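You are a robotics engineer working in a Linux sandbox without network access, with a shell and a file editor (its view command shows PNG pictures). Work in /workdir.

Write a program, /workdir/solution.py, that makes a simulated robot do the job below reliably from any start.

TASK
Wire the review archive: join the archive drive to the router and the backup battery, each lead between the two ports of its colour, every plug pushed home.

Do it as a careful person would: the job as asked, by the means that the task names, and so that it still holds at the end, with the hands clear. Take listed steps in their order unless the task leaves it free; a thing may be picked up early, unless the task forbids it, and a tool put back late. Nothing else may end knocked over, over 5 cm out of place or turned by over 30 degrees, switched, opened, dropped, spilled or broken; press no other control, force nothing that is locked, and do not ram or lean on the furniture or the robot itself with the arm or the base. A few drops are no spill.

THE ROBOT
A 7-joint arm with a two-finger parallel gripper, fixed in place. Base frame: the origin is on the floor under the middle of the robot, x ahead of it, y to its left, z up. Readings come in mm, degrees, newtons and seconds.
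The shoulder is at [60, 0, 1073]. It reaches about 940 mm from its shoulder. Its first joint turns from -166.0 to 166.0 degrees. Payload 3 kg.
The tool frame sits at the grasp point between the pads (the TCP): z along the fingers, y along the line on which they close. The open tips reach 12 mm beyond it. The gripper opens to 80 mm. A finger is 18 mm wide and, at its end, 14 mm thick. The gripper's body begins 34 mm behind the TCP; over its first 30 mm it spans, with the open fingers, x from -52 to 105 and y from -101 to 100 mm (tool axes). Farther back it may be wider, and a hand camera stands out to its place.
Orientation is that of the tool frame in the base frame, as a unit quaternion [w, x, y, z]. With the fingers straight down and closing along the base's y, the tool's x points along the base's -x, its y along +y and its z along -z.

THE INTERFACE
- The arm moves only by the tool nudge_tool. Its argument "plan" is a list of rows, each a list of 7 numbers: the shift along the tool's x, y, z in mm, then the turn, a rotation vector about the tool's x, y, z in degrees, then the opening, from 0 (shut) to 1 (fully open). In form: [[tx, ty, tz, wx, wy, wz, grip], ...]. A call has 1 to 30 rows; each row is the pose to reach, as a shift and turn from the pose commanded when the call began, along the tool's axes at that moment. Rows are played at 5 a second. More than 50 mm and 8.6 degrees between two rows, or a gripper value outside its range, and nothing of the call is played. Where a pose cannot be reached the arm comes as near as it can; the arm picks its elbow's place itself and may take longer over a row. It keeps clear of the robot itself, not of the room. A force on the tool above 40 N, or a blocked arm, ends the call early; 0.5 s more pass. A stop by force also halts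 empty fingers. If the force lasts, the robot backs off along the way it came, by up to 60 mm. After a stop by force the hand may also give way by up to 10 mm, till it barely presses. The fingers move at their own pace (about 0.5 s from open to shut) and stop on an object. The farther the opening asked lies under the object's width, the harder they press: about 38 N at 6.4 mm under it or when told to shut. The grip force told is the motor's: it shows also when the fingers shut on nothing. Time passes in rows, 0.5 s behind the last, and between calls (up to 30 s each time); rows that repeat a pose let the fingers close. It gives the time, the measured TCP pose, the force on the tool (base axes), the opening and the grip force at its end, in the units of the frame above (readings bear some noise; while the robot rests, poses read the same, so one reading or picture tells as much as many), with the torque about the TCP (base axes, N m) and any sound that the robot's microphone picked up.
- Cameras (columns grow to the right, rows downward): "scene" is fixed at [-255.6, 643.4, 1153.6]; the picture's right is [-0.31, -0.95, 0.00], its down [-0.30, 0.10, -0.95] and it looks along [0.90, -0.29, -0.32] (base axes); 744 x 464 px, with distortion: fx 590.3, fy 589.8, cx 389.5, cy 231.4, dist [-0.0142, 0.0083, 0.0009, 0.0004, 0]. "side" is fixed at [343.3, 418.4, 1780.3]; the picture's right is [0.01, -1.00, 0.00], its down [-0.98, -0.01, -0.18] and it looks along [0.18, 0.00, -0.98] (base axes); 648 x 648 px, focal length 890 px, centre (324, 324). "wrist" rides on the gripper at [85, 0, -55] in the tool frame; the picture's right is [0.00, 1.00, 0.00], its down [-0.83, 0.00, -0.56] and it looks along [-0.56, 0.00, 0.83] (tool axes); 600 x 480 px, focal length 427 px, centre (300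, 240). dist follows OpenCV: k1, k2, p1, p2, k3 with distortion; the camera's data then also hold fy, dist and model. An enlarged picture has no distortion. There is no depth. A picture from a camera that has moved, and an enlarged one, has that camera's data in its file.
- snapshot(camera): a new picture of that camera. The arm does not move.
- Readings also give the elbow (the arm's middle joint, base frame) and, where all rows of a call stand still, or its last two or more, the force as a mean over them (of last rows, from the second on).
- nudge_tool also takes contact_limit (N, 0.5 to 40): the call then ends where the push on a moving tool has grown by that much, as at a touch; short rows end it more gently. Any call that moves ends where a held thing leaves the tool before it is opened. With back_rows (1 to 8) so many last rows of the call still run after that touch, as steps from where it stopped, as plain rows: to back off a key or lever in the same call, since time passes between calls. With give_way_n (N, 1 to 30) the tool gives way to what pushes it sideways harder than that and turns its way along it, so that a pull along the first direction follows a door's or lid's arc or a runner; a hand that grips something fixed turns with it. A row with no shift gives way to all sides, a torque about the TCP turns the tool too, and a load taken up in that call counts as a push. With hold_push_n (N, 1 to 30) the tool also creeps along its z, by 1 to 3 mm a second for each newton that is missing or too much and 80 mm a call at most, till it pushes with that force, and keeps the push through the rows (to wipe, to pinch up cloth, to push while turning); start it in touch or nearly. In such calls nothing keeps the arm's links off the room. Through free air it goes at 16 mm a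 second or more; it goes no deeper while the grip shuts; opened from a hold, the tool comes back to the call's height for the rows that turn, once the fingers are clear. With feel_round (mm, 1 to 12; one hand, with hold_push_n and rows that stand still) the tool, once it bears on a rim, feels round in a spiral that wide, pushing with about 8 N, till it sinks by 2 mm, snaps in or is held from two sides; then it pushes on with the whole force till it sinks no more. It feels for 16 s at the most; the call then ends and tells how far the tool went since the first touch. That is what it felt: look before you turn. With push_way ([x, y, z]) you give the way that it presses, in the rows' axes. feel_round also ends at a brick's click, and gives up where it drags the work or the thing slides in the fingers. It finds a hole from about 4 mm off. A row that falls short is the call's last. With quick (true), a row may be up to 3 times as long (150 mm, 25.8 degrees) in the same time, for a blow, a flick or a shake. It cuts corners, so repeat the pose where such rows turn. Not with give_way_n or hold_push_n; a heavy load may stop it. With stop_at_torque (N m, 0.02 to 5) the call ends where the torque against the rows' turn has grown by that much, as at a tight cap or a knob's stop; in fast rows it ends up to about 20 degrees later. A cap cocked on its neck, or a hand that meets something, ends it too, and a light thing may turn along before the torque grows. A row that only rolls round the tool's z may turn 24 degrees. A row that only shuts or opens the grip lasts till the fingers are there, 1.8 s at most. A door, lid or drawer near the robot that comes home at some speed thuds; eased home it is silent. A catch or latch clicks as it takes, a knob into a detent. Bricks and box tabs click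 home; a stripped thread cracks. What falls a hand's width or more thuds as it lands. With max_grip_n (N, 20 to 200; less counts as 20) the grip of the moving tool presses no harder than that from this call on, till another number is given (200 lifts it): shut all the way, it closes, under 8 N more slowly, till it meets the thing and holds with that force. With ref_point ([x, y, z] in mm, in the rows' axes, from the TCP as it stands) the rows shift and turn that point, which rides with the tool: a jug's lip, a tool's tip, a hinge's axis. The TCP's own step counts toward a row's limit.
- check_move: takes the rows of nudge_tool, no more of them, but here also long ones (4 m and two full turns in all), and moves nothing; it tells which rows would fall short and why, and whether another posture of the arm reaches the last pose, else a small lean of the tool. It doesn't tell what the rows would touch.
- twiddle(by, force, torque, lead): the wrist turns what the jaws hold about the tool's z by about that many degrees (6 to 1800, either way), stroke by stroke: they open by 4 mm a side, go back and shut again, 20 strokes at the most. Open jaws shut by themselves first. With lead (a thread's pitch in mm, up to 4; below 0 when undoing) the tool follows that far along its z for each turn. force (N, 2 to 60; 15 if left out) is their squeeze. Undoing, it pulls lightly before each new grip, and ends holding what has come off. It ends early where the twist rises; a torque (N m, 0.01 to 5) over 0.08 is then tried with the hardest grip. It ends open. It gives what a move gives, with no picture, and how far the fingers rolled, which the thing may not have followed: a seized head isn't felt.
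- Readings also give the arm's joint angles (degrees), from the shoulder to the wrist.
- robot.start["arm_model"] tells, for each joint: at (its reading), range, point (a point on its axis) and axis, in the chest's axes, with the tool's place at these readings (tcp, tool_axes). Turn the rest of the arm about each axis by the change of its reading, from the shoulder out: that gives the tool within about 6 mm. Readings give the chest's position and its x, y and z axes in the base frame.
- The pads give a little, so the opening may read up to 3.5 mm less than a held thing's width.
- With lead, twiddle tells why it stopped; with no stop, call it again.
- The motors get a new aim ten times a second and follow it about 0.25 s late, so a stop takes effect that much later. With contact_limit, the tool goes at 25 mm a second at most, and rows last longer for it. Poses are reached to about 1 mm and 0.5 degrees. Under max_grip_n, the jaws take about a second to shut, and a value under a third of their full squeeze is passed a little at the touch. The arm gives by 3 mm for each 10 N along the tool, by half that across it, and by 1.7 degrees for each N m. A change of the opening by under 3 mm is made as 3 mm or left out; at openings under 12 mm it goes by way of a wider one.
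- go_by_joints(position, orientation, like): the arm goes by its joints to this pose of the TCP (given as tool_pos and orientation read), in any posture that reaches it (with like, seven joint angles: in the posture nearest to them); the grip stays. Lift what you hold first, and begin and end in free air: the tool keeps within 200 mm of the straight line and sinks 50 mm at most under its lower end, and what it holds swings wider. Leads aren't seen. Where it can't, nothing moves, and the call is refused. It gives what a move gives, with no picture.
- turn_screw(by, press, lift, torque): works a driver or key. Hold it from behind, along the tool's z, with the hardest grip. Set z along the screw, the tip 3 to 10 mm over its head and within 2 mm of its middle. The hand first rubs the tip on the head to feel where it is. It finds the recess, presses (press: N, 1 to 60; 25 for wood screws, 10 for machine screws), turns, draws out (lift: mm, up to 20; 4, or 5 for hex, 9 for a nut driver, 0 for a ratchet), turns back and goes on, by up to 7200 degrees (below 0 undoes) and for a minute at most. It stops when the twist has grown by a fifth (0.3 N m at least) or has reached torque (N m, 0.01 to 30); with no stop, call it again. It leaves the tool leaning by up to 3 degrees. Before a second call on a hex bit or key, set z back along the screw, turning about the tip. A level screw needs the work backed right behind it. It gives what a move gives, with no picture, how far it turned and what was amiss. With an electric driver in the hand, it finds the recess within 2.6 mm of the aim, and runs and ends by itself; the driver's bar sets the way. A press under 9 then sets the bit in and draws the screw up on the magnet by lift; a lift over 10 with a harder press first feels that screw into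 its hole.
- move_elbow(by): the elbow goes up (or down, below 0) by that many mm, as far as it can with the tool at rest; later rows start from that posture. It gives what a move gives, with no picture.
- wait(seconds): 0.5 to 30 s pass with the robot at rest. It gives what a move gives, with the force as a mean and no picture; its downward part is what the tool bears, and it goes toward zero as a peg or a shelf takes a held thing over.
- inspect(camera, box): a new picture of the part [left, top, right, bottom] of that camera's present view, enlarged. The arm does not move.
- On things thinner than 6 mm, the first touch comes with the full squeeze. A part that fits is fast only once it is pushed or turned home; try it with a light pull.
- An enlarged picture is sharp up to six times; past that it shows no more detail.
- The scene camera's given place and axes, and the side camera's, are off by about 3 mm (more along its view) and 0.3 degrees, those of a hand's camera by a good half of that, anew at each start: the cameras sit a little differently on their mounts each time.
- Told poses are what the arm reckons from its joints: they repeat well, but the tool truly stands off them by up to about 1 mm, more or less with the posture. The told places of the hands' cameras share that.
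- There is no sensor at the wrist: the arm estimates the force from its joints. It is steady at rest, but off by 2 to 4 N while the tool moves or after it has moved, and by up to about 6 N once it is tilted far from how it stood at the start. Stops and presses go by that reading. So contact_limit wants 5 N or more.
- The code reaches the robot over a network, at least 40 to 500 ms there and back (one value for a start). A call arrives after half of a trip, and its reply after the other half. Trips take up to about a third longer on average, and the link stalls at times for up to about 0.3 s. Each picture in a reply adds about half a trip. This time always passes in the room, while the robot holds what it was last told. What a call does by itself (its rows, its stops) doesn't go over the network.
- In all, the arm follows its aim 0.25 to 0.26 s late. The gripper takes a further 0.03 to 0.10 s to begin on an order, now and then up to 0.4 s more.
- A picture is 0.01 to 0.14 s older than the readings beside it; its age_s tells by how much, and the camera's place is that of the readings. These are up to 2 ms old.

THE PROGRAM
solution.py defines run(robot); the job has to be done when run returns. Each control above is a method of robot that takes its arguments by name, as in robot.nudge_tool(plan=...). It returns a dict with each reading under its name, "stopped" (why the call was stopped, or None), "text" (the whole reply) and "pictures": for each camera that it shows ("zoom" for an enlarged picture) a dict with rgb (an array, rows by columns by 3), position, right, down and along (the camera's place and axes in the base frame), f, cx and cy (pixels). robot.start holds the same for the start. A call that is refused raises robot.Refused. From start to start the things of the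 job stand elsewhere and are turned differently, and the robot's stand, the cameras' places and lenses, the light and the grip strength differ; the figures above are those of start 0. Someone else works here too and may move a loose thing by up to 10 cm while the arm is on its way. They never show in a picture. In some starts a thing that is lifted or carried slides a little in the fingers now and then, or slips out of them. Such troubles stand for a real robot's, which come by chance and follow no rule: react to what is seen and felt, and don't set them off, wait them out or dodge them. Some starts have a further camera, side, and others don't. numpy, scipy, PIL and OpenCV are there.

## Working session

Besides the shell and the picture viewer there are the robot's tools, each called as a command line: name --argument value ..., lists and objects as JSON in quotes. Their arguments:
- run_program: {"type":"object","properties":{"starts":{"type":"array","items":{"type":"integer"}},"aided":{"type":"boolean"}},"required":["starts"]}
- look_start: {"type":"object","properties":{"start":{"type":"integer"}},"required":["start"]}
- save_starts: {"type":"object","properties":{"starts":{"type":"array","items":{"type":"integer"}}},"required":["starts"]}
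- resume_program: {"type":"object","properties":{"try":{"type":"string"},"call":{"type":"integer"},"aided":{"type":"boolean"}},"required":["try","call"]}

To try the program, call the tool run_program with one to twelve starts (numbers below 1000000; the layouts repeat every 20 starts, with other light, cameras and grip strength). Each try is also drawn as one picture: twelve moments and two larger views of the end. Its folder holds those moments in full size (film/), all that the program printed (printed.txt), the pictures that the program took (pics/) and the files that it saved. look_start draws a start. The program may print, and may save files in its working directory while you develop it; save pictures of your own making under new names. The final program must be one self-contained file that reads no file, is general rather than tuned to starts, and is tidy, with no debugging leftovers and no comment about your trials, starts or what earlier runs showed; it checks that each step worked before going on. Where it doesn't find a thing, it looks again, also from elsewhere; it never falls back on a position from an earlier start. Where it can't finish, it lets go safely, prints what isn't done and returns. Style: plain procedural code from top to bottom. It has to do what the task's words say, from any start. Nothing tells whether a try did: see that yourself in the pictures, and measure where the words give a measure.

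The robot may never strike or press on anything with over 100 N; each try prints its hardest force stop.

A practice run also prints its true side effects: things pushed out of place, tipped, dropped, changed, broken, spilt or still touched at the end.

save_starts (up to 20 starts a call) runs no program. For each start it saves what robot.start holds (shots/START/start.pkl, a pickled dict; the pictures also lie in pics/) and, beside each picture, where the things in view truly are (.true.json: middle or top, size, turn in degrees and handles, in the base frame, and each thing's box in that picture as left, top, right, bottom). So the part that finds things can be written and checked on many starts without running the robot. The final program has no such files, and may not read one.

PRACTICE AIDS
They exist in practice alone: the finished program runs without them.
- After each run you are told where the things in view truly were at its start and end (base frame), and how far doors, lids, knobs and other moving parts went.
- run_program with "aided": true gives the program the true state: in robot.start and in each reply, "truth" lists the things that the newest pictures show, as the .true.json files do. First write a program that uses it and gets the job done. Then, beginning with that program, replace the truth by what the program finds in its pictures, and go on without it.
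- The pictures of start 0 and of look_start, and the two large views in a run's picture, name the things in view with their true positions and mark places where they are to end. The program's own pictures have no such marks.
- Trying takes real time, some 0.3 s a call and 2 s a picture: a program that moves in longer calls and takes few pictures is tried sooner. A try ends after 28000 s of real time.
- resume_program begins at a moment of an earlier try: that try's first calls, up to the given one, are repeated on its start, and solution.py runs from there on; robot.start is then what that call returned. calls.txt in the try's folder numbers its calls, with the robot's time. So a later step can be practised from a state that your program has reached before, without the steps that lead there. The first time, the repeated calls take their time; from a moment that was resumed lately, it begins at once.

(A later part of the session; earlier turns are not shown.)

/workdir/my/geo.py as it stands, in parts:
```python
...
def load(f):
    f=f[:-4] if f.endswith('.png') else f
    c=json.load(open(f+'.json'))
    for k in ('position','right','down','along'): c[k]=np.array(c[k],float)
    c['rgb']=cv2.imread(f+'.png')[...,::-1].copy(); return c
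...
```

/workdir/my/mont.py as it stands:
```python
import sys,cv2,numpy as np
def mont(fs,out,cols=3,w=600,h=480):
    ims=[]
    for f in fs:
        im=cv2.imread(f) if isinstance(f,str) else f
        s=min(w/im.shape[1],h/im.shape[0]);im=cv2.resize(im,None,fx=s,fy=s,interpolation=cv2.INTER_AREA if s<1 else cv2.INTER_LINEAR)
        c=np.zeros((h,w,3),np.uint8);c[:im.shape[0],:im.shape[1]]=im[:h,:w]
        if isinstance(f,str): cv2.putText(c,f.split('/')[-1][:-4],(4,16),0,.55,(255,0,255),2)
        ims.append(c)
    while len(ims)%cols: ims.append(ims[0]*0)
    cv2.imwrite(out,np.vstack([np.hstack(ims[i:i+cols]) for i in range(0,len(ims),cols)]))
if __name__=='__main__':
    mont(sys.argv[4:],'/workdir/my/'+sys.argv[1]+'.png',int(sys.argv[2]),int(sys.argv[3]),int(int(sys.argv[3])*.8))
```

```bash
cd /workdir; cat src/00_head.py src/10_geometry.py src/20_arm.py src/30_camera.py src/40_ports.py
```

```text
"""Wire the review archive: plug each lead into the two ports of its colour.

Lengths are in mm, angles in degrees, places in the base frame. The ports are measured once with
the hand camera. Then, plug by plug: map the desk from above, choose a plug, grip it, measure how
it sits in the fingers, push it home and check the seat.
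"""
import cv2
import numpy as np
from scipy.optimize import least_squares
from scipy.spatial.transform import Rotation

UP = np.array([0.0, 0.0, 1.0])
LEADS = ("blue", "green", "red")

LABEL = np.array([30.0, 26.0])      # width and height of a port's coloured square
PORT_HEIGHT = 48.0                  # middle of a port above the desk
BOX_HEIGHT = 96.0                   # the tallest of the devices
BODY = np.array([26.0, 16.0, 13.0])  # length, width and height of a plug's body
BODY_ROUNDING = 1.5
SLEEVE = 10.0                       # length of the strain relief behind the body
TIP = {"blue": 13.0, "green": 9.0, "red": 10.0}


# ---------------------------------------------------------------- geometry

def unit(v):
    v = np.asarray(v, float)
    return v / np.linalg.norm(v)


def level(yaw):
    """The horizontal direction with this bearing."""
    return np.array([np.cos(np.radians(yaw)), np.sin(np.radians(yaw)), 0.0])


def bearing(v):
    return float(np.degrees(np.arctan2(v[1], v[0])))


def wrap(angle):
    return (angle + 180.0) % 360.0 - 180.0


def turned(vector):
    return Rotation.from_rotvec(np.array(vector, float), degrees=True).as_matrix()


def turn_of(matrix):
    return Rotation.from_matrix(matrix).as_rotvec(degrees=True)


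def flat_axes(yaw):
    """Axes of a level thing: x along the bearing, y to its left, z up."""
    return turned([0.0, 0.0, yaw])


def hand_axes(yaw, tilt):
    """Tool axes: the camera behind, the fingers down and leaning towards the bearing by tilt."""
    return flat_axes(yaw) @ turned([0.0, 180.0 - tilt, 0.0])


# ---------------------------------------------------------------- moving

def measured_pose(reply):
    w, x, y, z = reply["orientation"]
    return np.array(reply["tool_pos"], float), Rotation.from_quat([x, y, z, w]).as_matrix()


def take_reading(job, reply):
    """Note a move's reply, and bring the commanded pose back in step where the move fell short."""
    job["reply"] = reply
    pos, axes = measured_pose(reply)
    aim, aim_axes = job["aim"]
    off, askew = np.linalg.norm(pos - aim), np.linalg.norm(turn_of(axes @ aim_axes.T))
    arrived = not reply["stopped"] and off < 2.5 and askew < 1.0
    if not arrived:
        job["aim"] = (pos, axes if askew > 1.0 else aim_axes)
    return arrived


def rows_through(start, poses, grip, step):
    """Rows for nudge_tool along straight lines from start through the poses."""
    origin, origin_axes = pos, axes = start
    rows = []
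    for goal, goal_axes in poses:
        turn = turn_of(axes.T @ goal_axes)
        count = int(max(1, np.ceil(np.linalg.norm(goal - pos) / step), np.ceil(np.linalg.norm(turn) / 8.0)))
        for share in np.arange(1, count + 1) / count:
            shift = origin_axes.T @ (pos + share * (goal - pos) - origin)
            rows.append([*shift, *turn_of(origin_axes.T @ axes @ turned(share * turn)), grip])
        pos, axes = goal, goal_axes
    return np.array(rows)


def travel(job, poses, opening=None, step=40.0, **options):
    """Move through the poses with the fingers this far apart; True if the last one was reached."""
    if opening is not None:
        job["grip"] = opening / 80.0
    origin, origin_axes = job["aim"]
    rows = rows_through(job["aim"], poses, job["grip"], step)
    stops = [(origin + origin_axes @ row[:3], origin_axes @ turned(row[3:6])) for row in rows]
    for first in range(0, len(stops), 20):
        part = stops[first:first + 20]
        plan = rows_through(job["aim"], part, job["grip"], 49.0)
        reply = job["robot"].nudge_tool(plan=plan[:30].tolist(), **options)
        job["aim"] = part[-1]
        if not take_reading(job, reply) and (reply["stopped"] or "out of reach" in reply["text"]):
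            return False
    return True


def move(job, pos, axes=None, **options):
    return travel(job, [(np.asarray(pos, float), job["aim"][1] if axes is None else axes)], **options)


def set_opening(job, opening):
    move(job, job["aim"][0], opening=opening)
    return job["reply"]["opening"]


def rise(job, height):
    """Go straight up until the TCP is at least this high."""
    pos = job["aim"][0]
    return pos[2] > height - 3.0 or move(job, [pos[0], pos[1], height])


def swing_to(job, pos, axes):
    """Go by joints through free air, into the posture with the elbow up."""
    azimuth = bearing(pos - [60.0, 0.0, 0.0])
    roll = wrap(azimuth - bearing(np.cross(axes[:, 1], UP)) + 45.0) - 45.0
    x, y, z, w = Rotation.from_matrix(axes).as_quat()
    try:
        reply = job["robot"].go_by_joints(position=pos.tolist(), orientation=[w, x, y, z],
                                          like=[azimuth, 15.0, 0.0, 110.0, 0.0, 50.0, roll])
    except job["robot"].Refused:
        return move(job, pos, axes)
    job["aim"] = (pos, axes)
    return take_reading(job, reply)


# ---------------------------------------------------------------- cameras

def as_view(picture):
    """A picture with its camera's axes as one matrix: columns right, down, along."""
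    axes = np.column_stack([picture["right"], picture["down"], picture["along"]])
    return {"rgb": picture["rgb"], "pos": np.array(picture["position"], float),
            "axes": Rotation.from_matrix(axes).as_matrix(), "f": picture["f"],
            "centre": np.array([picture["cx"], picture["cy"]]) - 0.5}


def remounted(view, mount):
    """The view with a correction of the camera's mount: a shift and a turn in its own axes."""
    return {**view, "pos": view["pos"] + view["axes"] @ mount[:3], "axes": view["axes"] @ turned(mount[3:])}


def project(view, points):
    local = (np.asarray(points, float) - view["pos"]) @ view["axes"]
    return view["centre"] + view["f"] * local[..., :2] / np.maximum(local[..., 2:], 1e-3)


def rays(view, pixels):
    flat = (np.asarray(pixels, float) - view["centre"]) / view["f"]
    return np.concatenate([flat, np.ones_like(flat[..., :1])], axis=-1) @ view["axes"].T


def at_height(view, pixels, z):
    ray = rays(view, pixels)
    return view["pos"] + ray * (z - view["pos"][2]) / np.minimum(ray[..., 2:], -1e-3)


def snapshot(job):
    return remounted(as_view(job["robot"].snapshot(camera="wrist")["pictures"]["wrist"]), job["mount"])


def enlarged(job, view, pixel, width):
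    """An enlargement of the hand camera's present view, so many pixels wide round this pixel."""
    size = np.array(view["rgb"].shape[1::-1])
    span = np.round(size * min(1.0, width / size[0]))
    corner = np.clip(np.round(pixel - span / 2), 0, size - span)
    reply = job["robot"].inspect(camera="wrist", box=[int(v) for v in (*corner, *(corner + span))])
    return remounted(as_view(reply["pictures"]["zoom"]), job["mount"])


def sample(image, pixels):
    """The image's values at these pixels, which may lie between whole ones."""
    grid = np.asarray(pixels, np.float32)
    flat = grid.reshape(-1, grid.shape[-2], 2)
    values = cv2.remap(image, flat, None, cv2.INTER_LINEAR, borderMode=cv2.BORDER_REPLICATE)
    return values.reshape(grid.shape[:-1] + image.shape[2:])


def chroma(rgb, colour):
    """By how much each pixel leans to the colour."""
    red, green, blue = np.moveaxis(rgb.astype(np.float32), -1, 0)
    if colour == "yellow":
        return np.minimum(red, green) - blue
    if colour == "red":
        return red - np.maximum(green, blue)
    return green - np.maximum(red, blue) if colour == "green" else blue - np.maximum(red, green)


def colour_mask(rgb, colour):
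    purity = chroma(rgb, colour) / (rgb.max(axis=-1) + 25.0)
    if colour == "red":
        return (purity > 0.30) & (chroma(rgb, "yellow") < 0.4 * chroma(rgb, "red"))
    return purity > {"yellow": 0.42, "green": 0.20, "blue": 0.22}[colour]


def edge_offsets(image, pixels, normals, reach):
    """How far along each outward normal the image falls off most steeply, and how steeply."""
    steps = np.linspace(-reach, reach, 41)
    profile = sample(image, pixels[:, None] + steps[:, None] * normals[:, None])
    fall = np.maximum(profile[:, :-2] - profile[:, 2:], 0.0)
    steepest = fall.max(axis=1, keepdims=True)
    near = np.abs(np.arange(fall.shape[1]) - fall.argmax(axis=1)[:, None]) <= 6
    weight = np.maximum(fall - 0.4 * steepest, 0.0) * near + 1e-6
    return weight @ steps[1:-1] / weight.sum(axis=1), steepest[:, 0]


# ---------------------------------------------------------------- finding the ports

def sharp_corners(image, quad):
    """The corners of a coloured square, from straight lines through its four edges."""
    lines = []
    for start, end in zip(quad, np.roll(quad, -1, axis=0)):
        along = unit(end - start)
        normal = np.array([along[1], -along[0]])
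        pixels = start + np.linspace(0.18, 0.82, 24)[:, None] * (end - start)
        reach = max(2.0, 0.05 * np.sqrt(cv2.contourArea(quad.astype(np.float32))))
        offsets, _ = edge_offsets(image, pixels, np.tile(normal, (len(pixels), 1)), reach)
        edge = (pixels + offsets[:, None] * normal).astype(np.float32)
        dx, dy, x, y = cv2.fitLine(edge, cv2.DIST_HUBER, 0.5, 0.01, 0.01).ravel()
        lines.append(np.cross([x, y, 1.0], [x + dx, y + dy, 1.0]))
    corners = np.cross(np.roll(lines, 1, axis=0), lines)
    return corners[:, :2] / corners[:, 2:]


def label_corners(port):
    """Top left, top right, bottom right and bottom left, as seen from in front of the port."""
    offsets = np.array([[0, 1, 1], [0, -1, 1], [0, -1, -1], [0, 1, -1]]) * [0.0, *LABEL / 2]
    return port[:3] + offsets @ flat_axes(port[3]).T


def find_labels(view):
    """The port labels that show whole: (colour, corner pixels, [x, y, z, bearing into the port])."""
    found = []
    size = np.array(view["rgb"].shape[1::-1])
    for colour in (*LEADS, "yellow"):
        mask = colour_mask(view["rgb"], colour).astype(np.uint8)
        contours, links = cv2.findContours(mask, cv2.RETR_CCOMP, cv2.CHAIN_APPROX_NONE)
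        image = cv2.GaussianBlur(chroma(view["rgb"], colour), (0, 0), 0.8)
        for contour, link in zip(contours, links[0] if contours else ()):
            area = cv2.contourArea(contour)
            if link[3] >= 0 or link[2] < 0 or area < 200:
                continue
            quad = cv2.approxPolyN(cv2.convexHull(contour).astype(np.float32), 4).reshape(-1, 2).astype(float)
            if len(quad) != 4 or area < 0.9 * cv2.contourArea(quad.astype(np.float32)):
                continue
            if quad.min() < 3 or (size - quad).min() < 4:
                continue
            quad = sharp_corners(image, quad)
            ray = rays(view, quad)
            rise_of = ray[:, 2] / np.linalg.norm(ray[:, :2], axis=1)
            quad = np.roll(quad, -int(np.argmax(rise_of + np.roll(rise_of, -1))), axis=0)
            ray = rays(view, quad.mean(axis=0))
            guess = [*view["pos"] + ray * view["f"] * LABEL[0] / np.linalg.norm(quad[1] - quad[0]), bearing(ray)]
            fit = least_squares(lambda port: (project(view, label_corners(port)) - quad).ravel(), guess)
            if np.abs(fit.fun).max() < 0.5 + 0.025 * np.sqrt(area):
                found.append((colour, quad, fit.x))
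    return found


def note_labels(ports, view):
    """Add the view's labels to the ports that they belong to, or as new ports."""
    for colour, quad, guess in find_labels(view):
        same = [port for port in ports if port["colour"] == colour and np.linalg.norm(
            project(view, port["pos"]) - quad.mean(axis=0)) < 1.3 * np.linalg.norm(quad[1] - quad[0])]
        if same:
            same[0]["seen"].append((view, quad))
        else:
            ports.append({"colour": colour, "pos": guess[:3], "yaw": guess[3], "seen": [(view, quad)]})


def adjust_ports(ports, mount_slack):
    """Fit all ports, and the camera's mount, to all that was seen of them; returns the mount."""
    def misfit(values):
        errors = [values[:6] / mount_slack]
        for port, place in zip(ports, values[6:].reshape(-1, 4)):
            for view, quad in port["seen"]:
                error = (project(remounted(view, values[:6]), label_corners(place)) - quad).ravel()
                outward = unit((quad - quad.mean(axis=0)).ravel())  # blur changes the size, so trust it less
                errors.append((error - 0.8 * (error @ outward) * outward) / (0.12 + 0.0004 * view["f"]))
        return np.concatenate(errors)

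    guess = np.concatenate([np.zeros(6)] + [[*port["pos"], port["yaw"]] for port in ports])
    values = least_squares(misfit, guess, loss="soft_l1", x_scale="jac", max_nfev=25).x
    for port, place in zip(ports, values[6:].reshape(-1, 4)):
        port["pos"], port["yaw"] = place[:3], place[3]
    return values[:6]


def all_ports_seen(ports):
    return all(sum(port["colour"] == colour for port in ports) >= 2 for colour in LEADS)


def work_place(job):
    """Roughly where the coloured things are, from the fixed camera."""
    view = as_view(job["robot"].snapshot(camera="scene")["pictures"]["scene"])
    pos = job["aim"][0]
    rows, columns = np.nonzero(colour_mask(view["rgb"], "green") | colour_mask(view["rgb"], "blue"))
    pixels = np.column_stack([columns, rows]) if len(rows) > 30 else view["centre"][None]
    return np.median(at_height(view, pixels, pos[2] - 300.0), axis=0)


def spot_ports(job):
    """Look along the desk from well above until two ports of each colour have shown."""
    ports = []
    middle = work_place(job)
    azimuth, distance = bearing(middle), np.linalg.norm(middle[:2])
    for swing, nearer in ((0, 0), (15, 0), (-15, 0), (0, 90), (30, 40), (-30, 40), (0, -90), (50, 0), (-50, 0)):
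        ahead = level(azimuth + swing)
        pos = ahead * np.clip(distance - 190.0 + nearer, 380.0, 640.0) + UP * (middle[2] + 220.0)
        swing_to(job, pos, hand_axes(azimuth + swing, 10.0))
        note_labels(ports, snapshot(job))
        if swing < 0 and all_ports_seen(ports):
            break
    if ports:
        adjust_ports(ports, np.full(6, 1e-3))
    return ports


def survey_ports(job):
    """Measure every port from close by, in the posture that will plug it; True if all are there."""
    ports = spot_ports(job)
    if not ports:
        return False
    across = level(np.median([port["yaw"] for port in ports]) - 90.0)
    height = np.median([port["pos"][2] for port in ports])
    ports = sorted((port for port in ports if abs(port["pos"][2] - height) < 30.0), key=lambda p: p["pos"] @ across)
    for port in ports:
        ahead = level(port["yaw"])
        pos = port["pos"] - 85.0 * ahead + UP * (height + 55.0 - port["pos"][2])
        axes = hand_axes(port["yaw"], 18.0)
        above = (np.array([pos[0], pos[1], job["aim"][0][2]]), axes)
        travel(job, [above, (pos, axes)])
        view = snapshot(job)
        note_labels(ports, view)
        if port["colour"] in LEADS:
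            note_labels(ports, enlarged(job, view, project(view, port["pos"]), 150))
        adjust_ports(ports, np.full(6, 1e-3))
    job["mount"] = adjust_ports(ports, np.array([0.6, 0.6, 0.6, 0.15, 0.15, 0.15]))
    ports = sorted((port for port in ports if len(port["seen"]) > 1), key=lambda p: p["pos"] @ across)
    job["ports"] = ports
    job["desk"] = float(np.median([port["pos"][2] for port in ports])) - PORT_HEIGHT
    job["yaw"] = float(np.mean([port["yaw"] for port in ports]))
    return all_ports_seen(ports)
```

View /workdir/runs/007_start0/film.png

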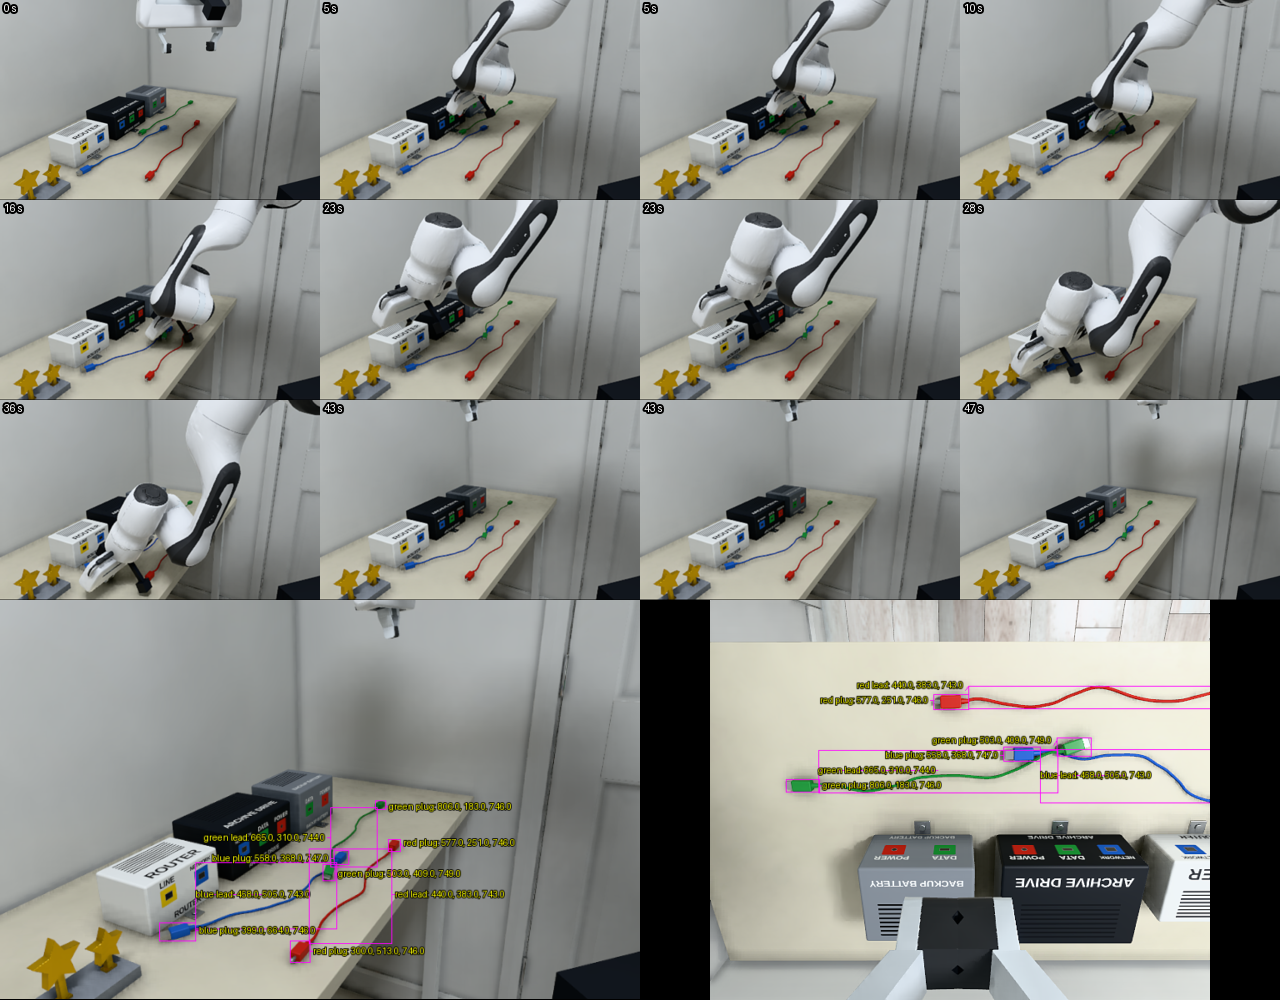

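```bash
cd /workdir; python3 my/mont.py m1 3 600 runs/007_start0/pics/003_wrist.png runs/007_start0/pics/009_wrist.png runs/007_start0/pics/012_wrist.png runs/007_start0/pics/019_wrist.png runs/007_start0/pics/024_wrist.png runs/007_start0/pics/027_wrist.png
```

```text
(no output)
```

View /workdir/my/m1.png

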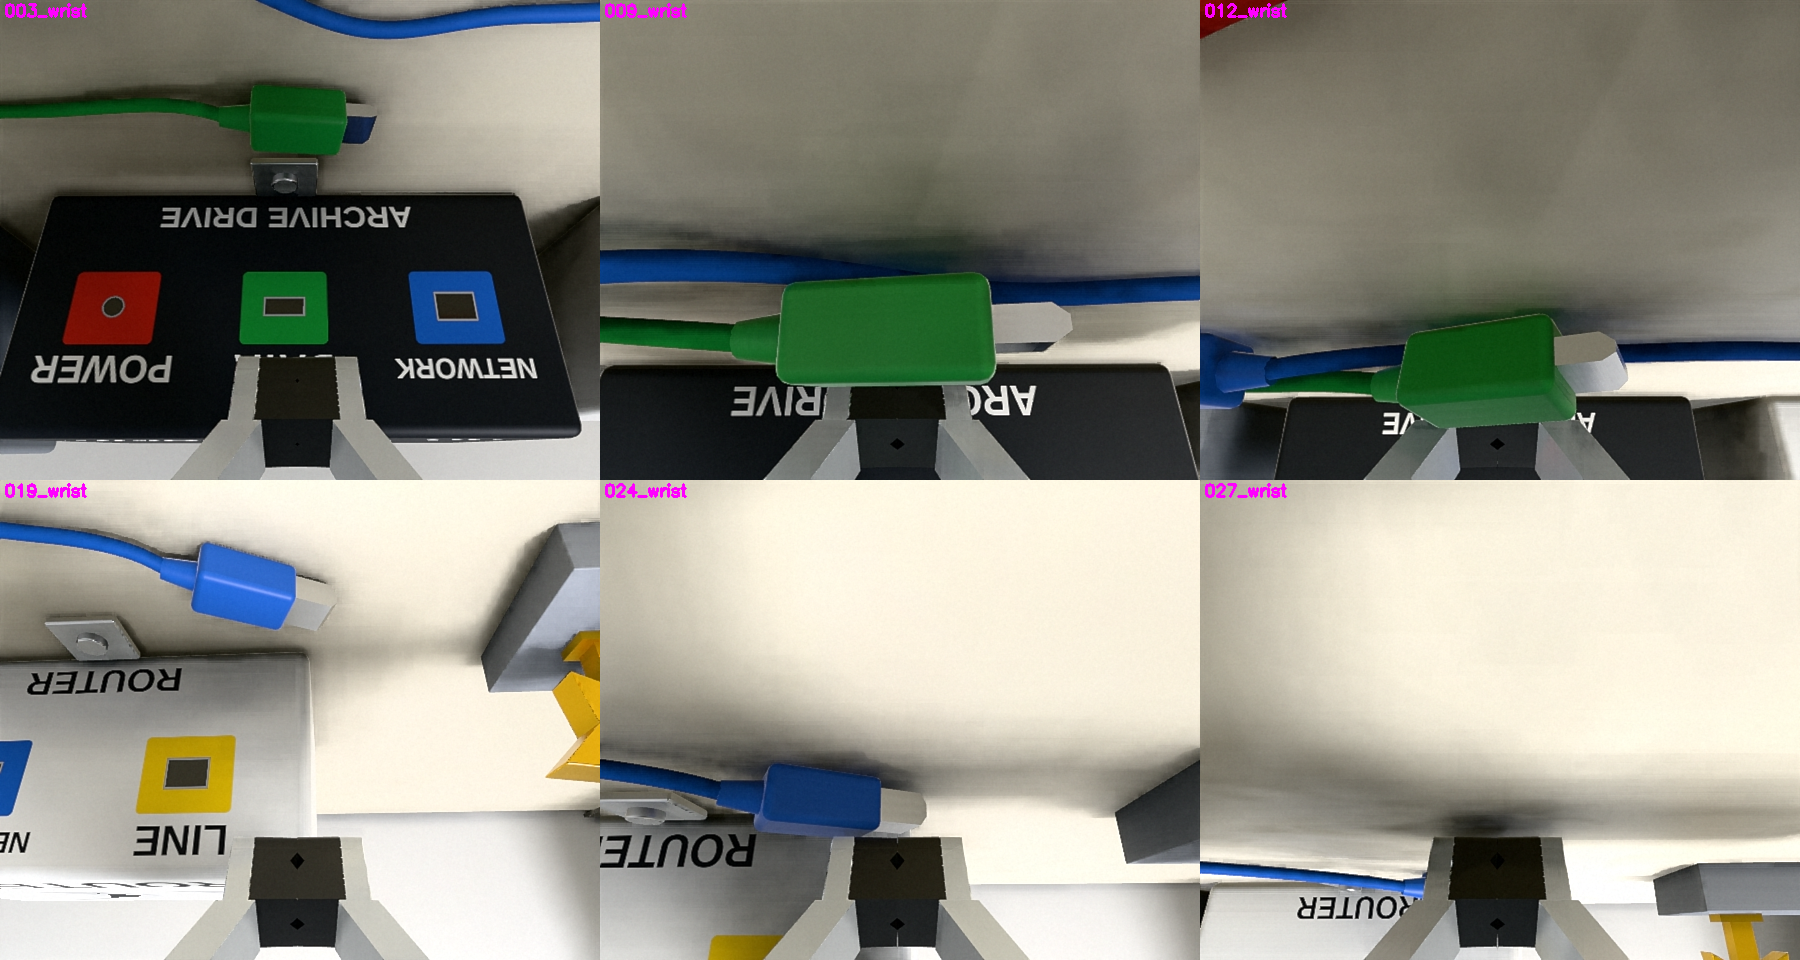

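```bash
cd /workdir; cat my/geo.py; ls shots/0 shots/0/pics; python3 -c "
import json
d=json.load(open('shots/0/pics/000_scene.true.json'));print(json.dumps(d)[:1800])"; ls my; cat src/x_survey.py
```

```text
import numpy as np, cv2, pickle, json, glob
def ray(c,uv):
    uv=np.asarray(uv,float).reshape(-1,2)
    if 'dist' in c:
        K=np.array([[c['f'],0,c['cx']],[0,c.get('fy',c['f']),c['cy']],[0,0,1]])
        n=cv2.undistortPoints(uv.reshape(-1,1,2),K,np.array(c['dist'],float)).reshape(-1,2)
    else: n=(uv-[c['cx'],c['cy']])/c['f']
    d=n[:,:1]*np.array(c['right'])+n[:,1:]*np.array(c['down'])+np.array(c['along'])
    return d/np.linalg.norm(d,axis=1,keepdims=True)
def tri(obs):
    A=np.zeros((3,3));b=np.zeros(3)
    for c,uv in obs:
        d=ray(c,uv)[0];M=np.eye(3)-np.outer(d,d);A+=M;b+=M@np.array(c['position'])
    return np.linalg.solve(A,b)
def onz(c,uv,z):
    d=ray(c,uv);p=np.array(c['position'])
    return p+d*((z-p[2])/d[:,2:3])
def start(s): return pickle.load(open(f'/workdir/shots/{s}/start.pkl','rb'))
def load(f):
    f=f[:-4] if f.endswith('.png') else f
    c=json.load(open(f+'.json'))
    for k in ('position','right','down','along'): c[k]=np.array(c[k],float)
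    c['rgb']=cv2.imread(f+'.png')[...,::-1].copy(); return c
def proj(c,P):
    d=np.asarray(P,float)-c['position']; z=d@c['along']
    return np.stack([c['cx']+c['f']*(d@c['right'])/z,c['cy']+c.get('fy',c['f'])*(d@c['down'])/z],-1)
shots/0:
pics
start.pkl

shots/0/pics:
000_scene.json
000_scene.png
000_scene.true.json
000_side.json
000_side.png
000_side.true.json
000_wrist.json
000_wrist.png
000_wrist.true.json
{"time_s": 0.0, "things": [{"name": "blue lead", "centre": [477.0, 531.0, 743.0], "corners": [[395.0, 657.0, 746.0], [560.0, 407.0, 746.0], [560.0, 407.0, 746.0], [395.0, 657.0, 746.0]], "top_z": 746.0, "box": [215, 301, 372, 387]}, {"name": "blue plug", "centre": [382.0, 676.0, 746.0], "size": [16.0, 13.0, 49.0], "yaw": 34.0, "tilt": 90, "foot_top_z": [740.0, 753.0], "box": [176, 383, 216, 408]}, {"name": "blue plug", "centre": [573.0, 388.0, 746.0], "size": [16.0, 13.0, 49.0], "yaw": -146.0, "tilt": 90, "foot_top_z": [740.0, 753.0], "box": [370, 289, 393, 305]}, {"name": "green lead", "centre": [688.0, 326.0, 743.0], "corners": [[577.0, 456.0, 746.0], [796.0, 195.0, 746.0], [796.0, 195.0, 746.0], [577.0, 456.0, 746.0]], "top_z": 746.0, "box": [342, 240, 439, 302]}, {"name": "green plug", "centre": [564.0, 472.0, 746.0], "size": [16.0, 13.0, 45.0], "yaw": 40.0, "tilt": 90, "foot_top_z": [740.0, 753.0], "box": [320, 300, 342, 314]}, {"name": "green plug", "centre": [809.0, 180.0, 746.0], "size": [16.0, 13.0, 45.0], "yaw": -140.0, "tilt": 90, "foot_top_z": [740.0, 753.0], "box": [436, 233, 450, 243]}, {"name": "red lead", "centre": [440.0, 383.0, 743.0], "corners": [[315.0, 499.0, 746.0], [315.0, 499.0, 746.0], [562.0, 265.0, 746.0], [562.0, 265.0, 746.0]], "top_z": 746.0, "box": [359, 289, 455, 399]}, {"name": "red plug", "centre": [300.0, 513.0, 746.0], "size":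 [16.0, 13.0, 46.0], "yaw": 47.0, "tilt": 90, "foot_top_z": [740.0, 753.0], "box": [337, 396, 360, 421]}, {"name": "red plug", "centre": [577.0, 251.0, 746.0], "size": [16.0, 13.0, 46.0], "yaw": -133.0, "tilt": 90, "foot_top_z": [740.0, 753.0], "box": [451, 278, 465, 292]}, {"name": "medium star", "centre": [328.0, 747.0, 779.0], "size": [47.0, 12.0, 70.0], "yaw": -45.0, "tilt": 0, "foot_top_z": [744.0, 813.0], "
a.png
all_scene0.png
all_scene1.png
all_side0.png
all_side1.png
all_wrist0.png
all_wrist1.png
b.png
base.py
geo.py
m1.png
m1.py
m2.py
m3.py
mont.py
import pickle
def run(robot):
    np.set_printoptions(precision=2,suppress=True,linewidth=170)
    job={"robot":robot,"aim":measured_pose(robot.start),"reply":robot.start,"grip":1.0,"mount":np.zeros(6)}
    ok=survey_ports(job)
    print(ok,job['mount'],job['desk'],job['yaw'],job['reply']['time'])
    for p in job['ports']: print(p['colour'],p['pos'],round(p['yaw'],2),len(p['seen']))
    mid=np.mean([p['pos'] for p in job['ports']],axis=0);n=level(job['yaw']);u=level(job['yaw']-90)
    rise(job,job['desk']+200)
    for du in (-200,0,200):
        axes=hand_axes(job['yaw'],-26)
        cam=mid-n*165+u*du;cam[2]=job['desk']+520
        swing_to(job,cam-axes@[85,0,-55],axes);v=snapshot(job);print(v['pos'],job['reply']['joint angles'])
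    pickle.dump({k:([{a:b for a,b in p.items() if a!='seen'} for p in v] if k=='ports' else v) for k,v in job.items() if k not in('robot','reply')},open('job.pkl','wb'))
```

```bash
cd /workdir; python3 my/mont.py tops 4 480 $(for s in 0 1 2 3 4 5 6 7 8 9; do ls runs/006_start$s/pics/*_wrist.png | tail -2 | head -1; done); ls runs; cat my/m3.py | head -60
```

```text
002_start0
003_start0
004_start0
005_start0
006_start0
006_start1
006_start2
006_start3
006_start4
006_start5
006_start6
006_start7
006_start8
006_start9
007_start0
import sys; sys.path.insert(0,'/workdir/my');sys.path.insert(0,'/workdir')
import geo,pickle,glob,json
from solution import *
np.set_printoptions(precision=1,suppress=True,linewidth=170)
for s in range(10):
    job=pickle.load(open(f'runs/006_start{s}/job.pkl','rb'));A=job['ports'][3]['pos'];n=level(45);u=level(-45)
    T={}
    for f in glob.glob(f'shots/{s}/pics/*.true.json'):
        for t in json.load(open(f))['things']: T[(t['name'],tuple(t['centre']))]=t
    st=geo.start(s);p,R=measured_pose(st);v=as_view(st['pictures']['wrist'])
    nom=np.column_stack([[0,1,0],unit([-.829,0,-.559]),unit([-.559,0,.829])])
    w=remounted(v,job['mount'])
    print(s,'told',R.T@(v['pos']-p),turn_of(nom.T@R.T@v['axes']),'corr',R.T@(w['pos']-p))
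    print('    ',' '.join('%s(%d,%d)'%(k[0][:2]+k[0].split()[1][0],(np.array(k[1])-A)@u,-(np.array(k[1])-A)@n) for k in sorted(T) if 'lead' not in k[0]))
print([ (p['colour'],round((p['pos']-A)@u,1),round((p['pos']-A)@n,1)) for p in job['ports']])
```

View /workdir/my/tops.png

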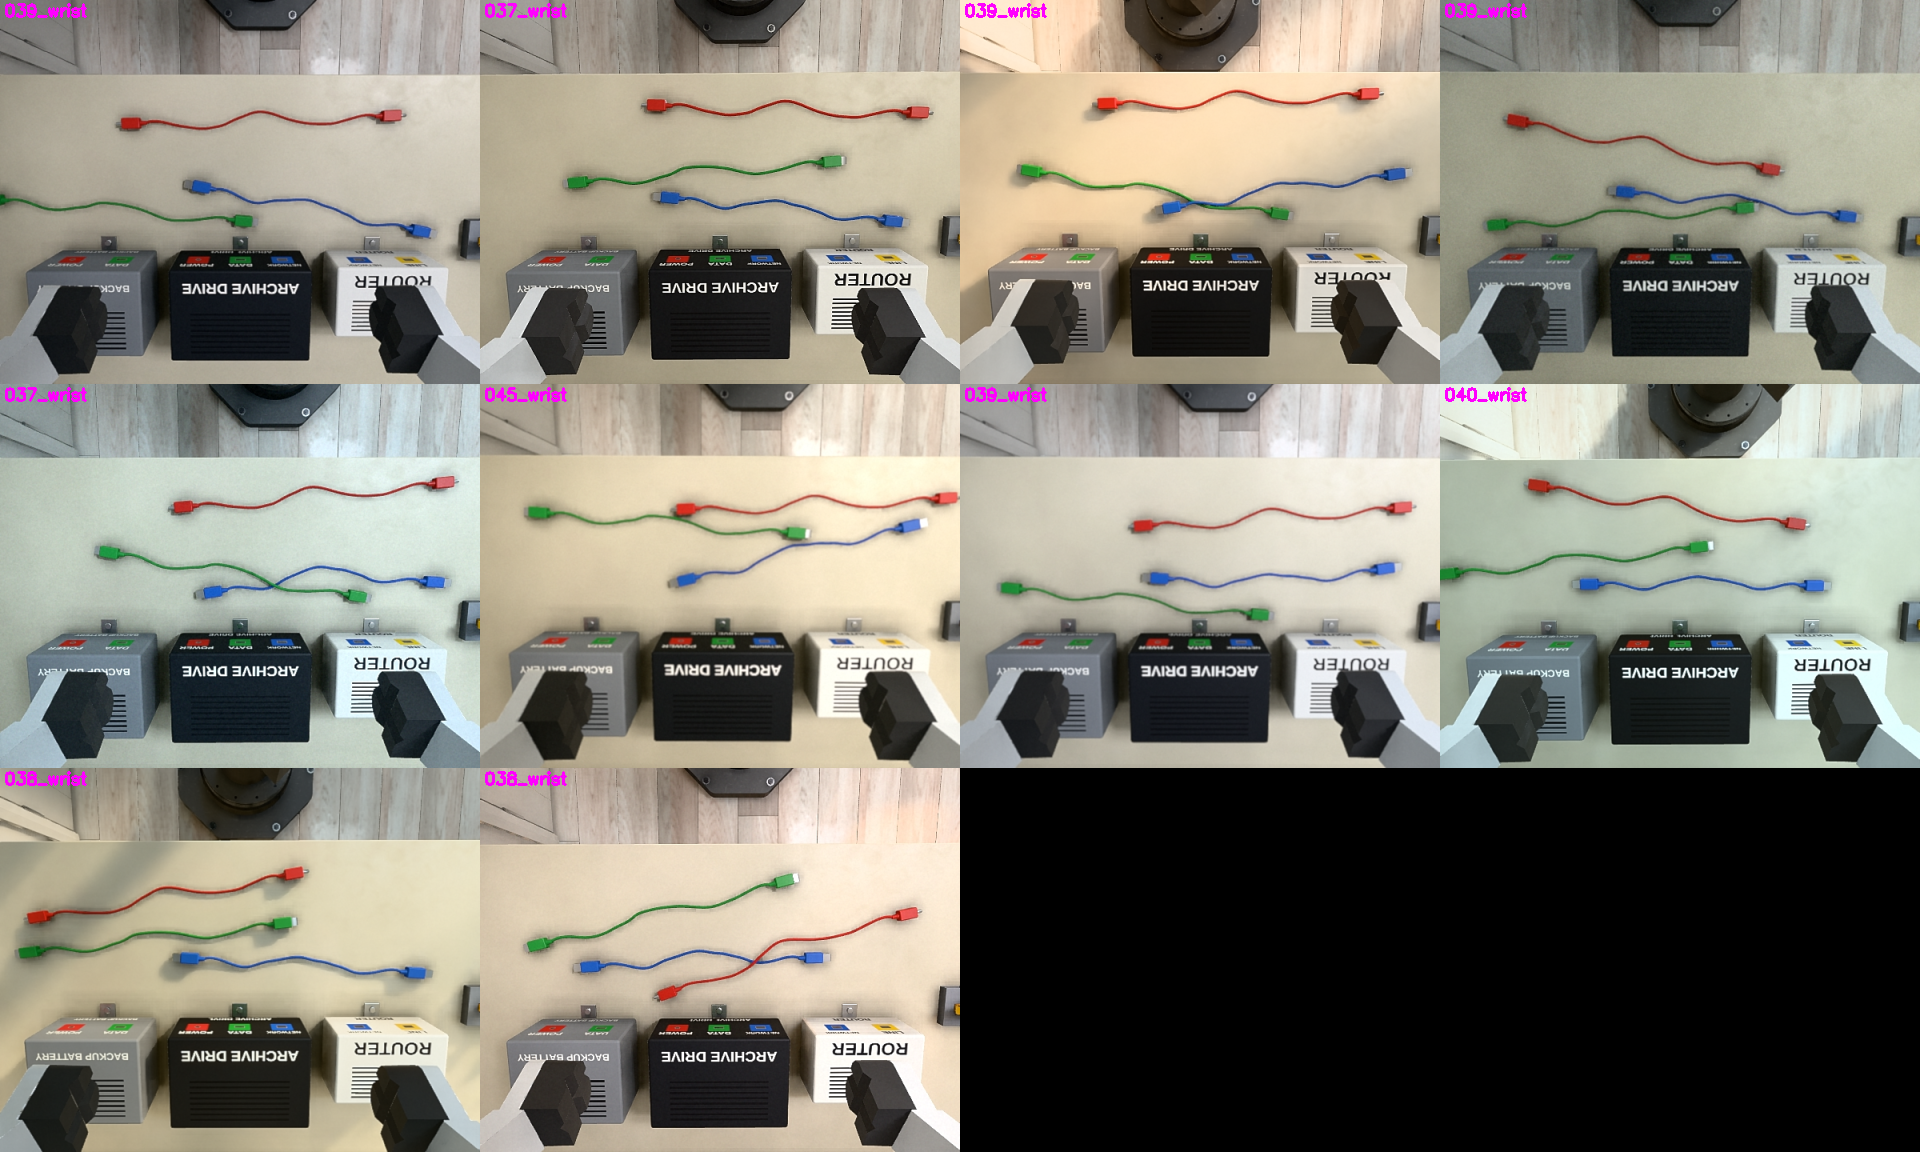

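```bash
cd /workdir; cat > my/lay.py <<'E'
import json,glob,numpy as np
def lv(a): return np.array([np.cos(np.radians(a)),np.sin(np.radians(a)),0])
def layout(s):
    T={}
    for f in glob.glob(f'/workdir/shots/{s}/pics/*.true.json'):
        for t in json.load(open(f))['things']: T[(t['name'],tuple(t['centre']))]=t
    m=[t for k,t in T.items() if k[0]=='medium star'][0]; l=[t for k,t in T.items() if k[0]=='large star'][0]
    u=np.array(m['centre'])-l['centre'];u[2]=0;yaw=np.degrees(np.arctan2(u[1],u[0]))+90
    yaw=45 if abs(yaw-45)<10 else round(yaw)
    n=lv(yaw);u=lv(yaw-90);A=np.array(m['centre'])+366*u+19*n
    return T,A,u,n,yaw
if __name__=='__main__':
  for s in range(20):
    T,A,u,n,yaw=layout(s)
    print(s,yaw,A[:2].round(),' '.join('%s(%d,%d,%d)'%(k[0][:1],(np.array(k[1])-A)@u,-(np.array(k[1])-A)@n,((T[k]['yaw']+90-yaw+90)+90)%180-90) for k in sorted(T) if 'plug' in k[0]))
E
python3 my/lay.py
```

```text
Traceback (most recent call last):
  File "/workdir/my/lay.py", line 14, in <module>
    T,A,u,n,yaw=layout(s)
                ~~~~~~^^^
  File "/workdir/my/lay.py", line 7, in layout
    m=[t for k,t in T.items() if k[0]=='medium star'][0]; l=[t for k,t in T.items() if k[0]=='large star'][0]
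                                                            ~~~~~~~~~~~~~~~~~~~~~~~~~~~~~~~~~~~~~~~~~~~~~~^^^
IndexError: list index out of range
```

```bash
cd /workdir; python3 - <<'E'
import re
s=open('my/lay.py').read()
s=s.replace("; l=[t for k,t in T.items() if k[0]=='large star'][0]","").replace("u=np.array(m['centre'])-l['centre'];u[2]=0;yaw=np.degrees(np.arctan2(u[1],u[0]))+90","yaw=m['yaw']+90")
open('my/lay.py','w').write(s)
E
python3 my/lay.py
```

```text
0 45 [600. 502.] b(-277,31,-11) b(61,99,-11) g(-4,46,-5) g(375,79,-5) r(-220,204,2) r(160,193,2)
1 45 [564. 467.] b(-264,43,-6) b(78,81,-6) g(-165,134,4) g(214,105,4) r(-288,204,-2) r(92,217,-2)
2 45 [423. 467.] b(-293,115,9) b(47,63,9) g(-119,54,-10) g(255,120,-10) r(-243,231,2) r(137,218,2)Traceback (most recent call last):
  File "/workdir/my/lay.py", line 14, in <module>
    T,A,u,n,yaw=layout(s)
                ~~~~~~^^^
  File "/workdir/my/lay.py", line 7, in layout
    m=[t for k,t in T.items() if k[0]=='medium star'][0]
      ~~~~~~~~~~~~~~~~~~~~~~~~~~~~~~~~~~~~~~~~~~~~~~~^^^
IndexError: list index out of range
```

```bash
cd /workdir; python3 - <<'E'
import json,glob
for s in range(20):
    T={}
    for f in glob.glob(f'/workdir/shots/{s}/pics/*.true.json'):
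        for t in json.load(open(f))['things']: T[(t['name'],tuple(t['centre']))]=t
    print(s,[(k[0],k[1],T[k]['yaw']) for k in T if 'plug' not in k[0] and 'lead' not in k[0]], sum('plug' in k[0] for k in T))
E
```

```text
0 [('medium star', (328.0, 747.0, 779.0), -45.0)] 6
1 [('medium star', (292.0, 712.0, 779.0), -45.0), ('large star', (248.0, 756.0, 790.0), -45.0)] 6
2 [('medium star', (151.0, 712.0, 779.0), -45.0), ('large star', (107.0, 756.0, 790.0), -45.0)] 6
3 [] 6
4 [] 6
5 [('medium star', (363.0, 712.0, 779.0), -45.0), ('large star', (319.0, 756.0, 790.0), -45.0)] 6
6 [] 6
7 [] 6
8 [] 6
9 [] 6
10 [] 6
11 [('medium star', (115.0, 747.0, 779.0), -45.0), ('large star', (71.0, 791.0, 790.0), -45.0)] 6
12 [] 6
13 [] 6
14 [] 6
15 [] 6
16 [] 6
17 [] 6
18 [] 6
19 [] 6
```

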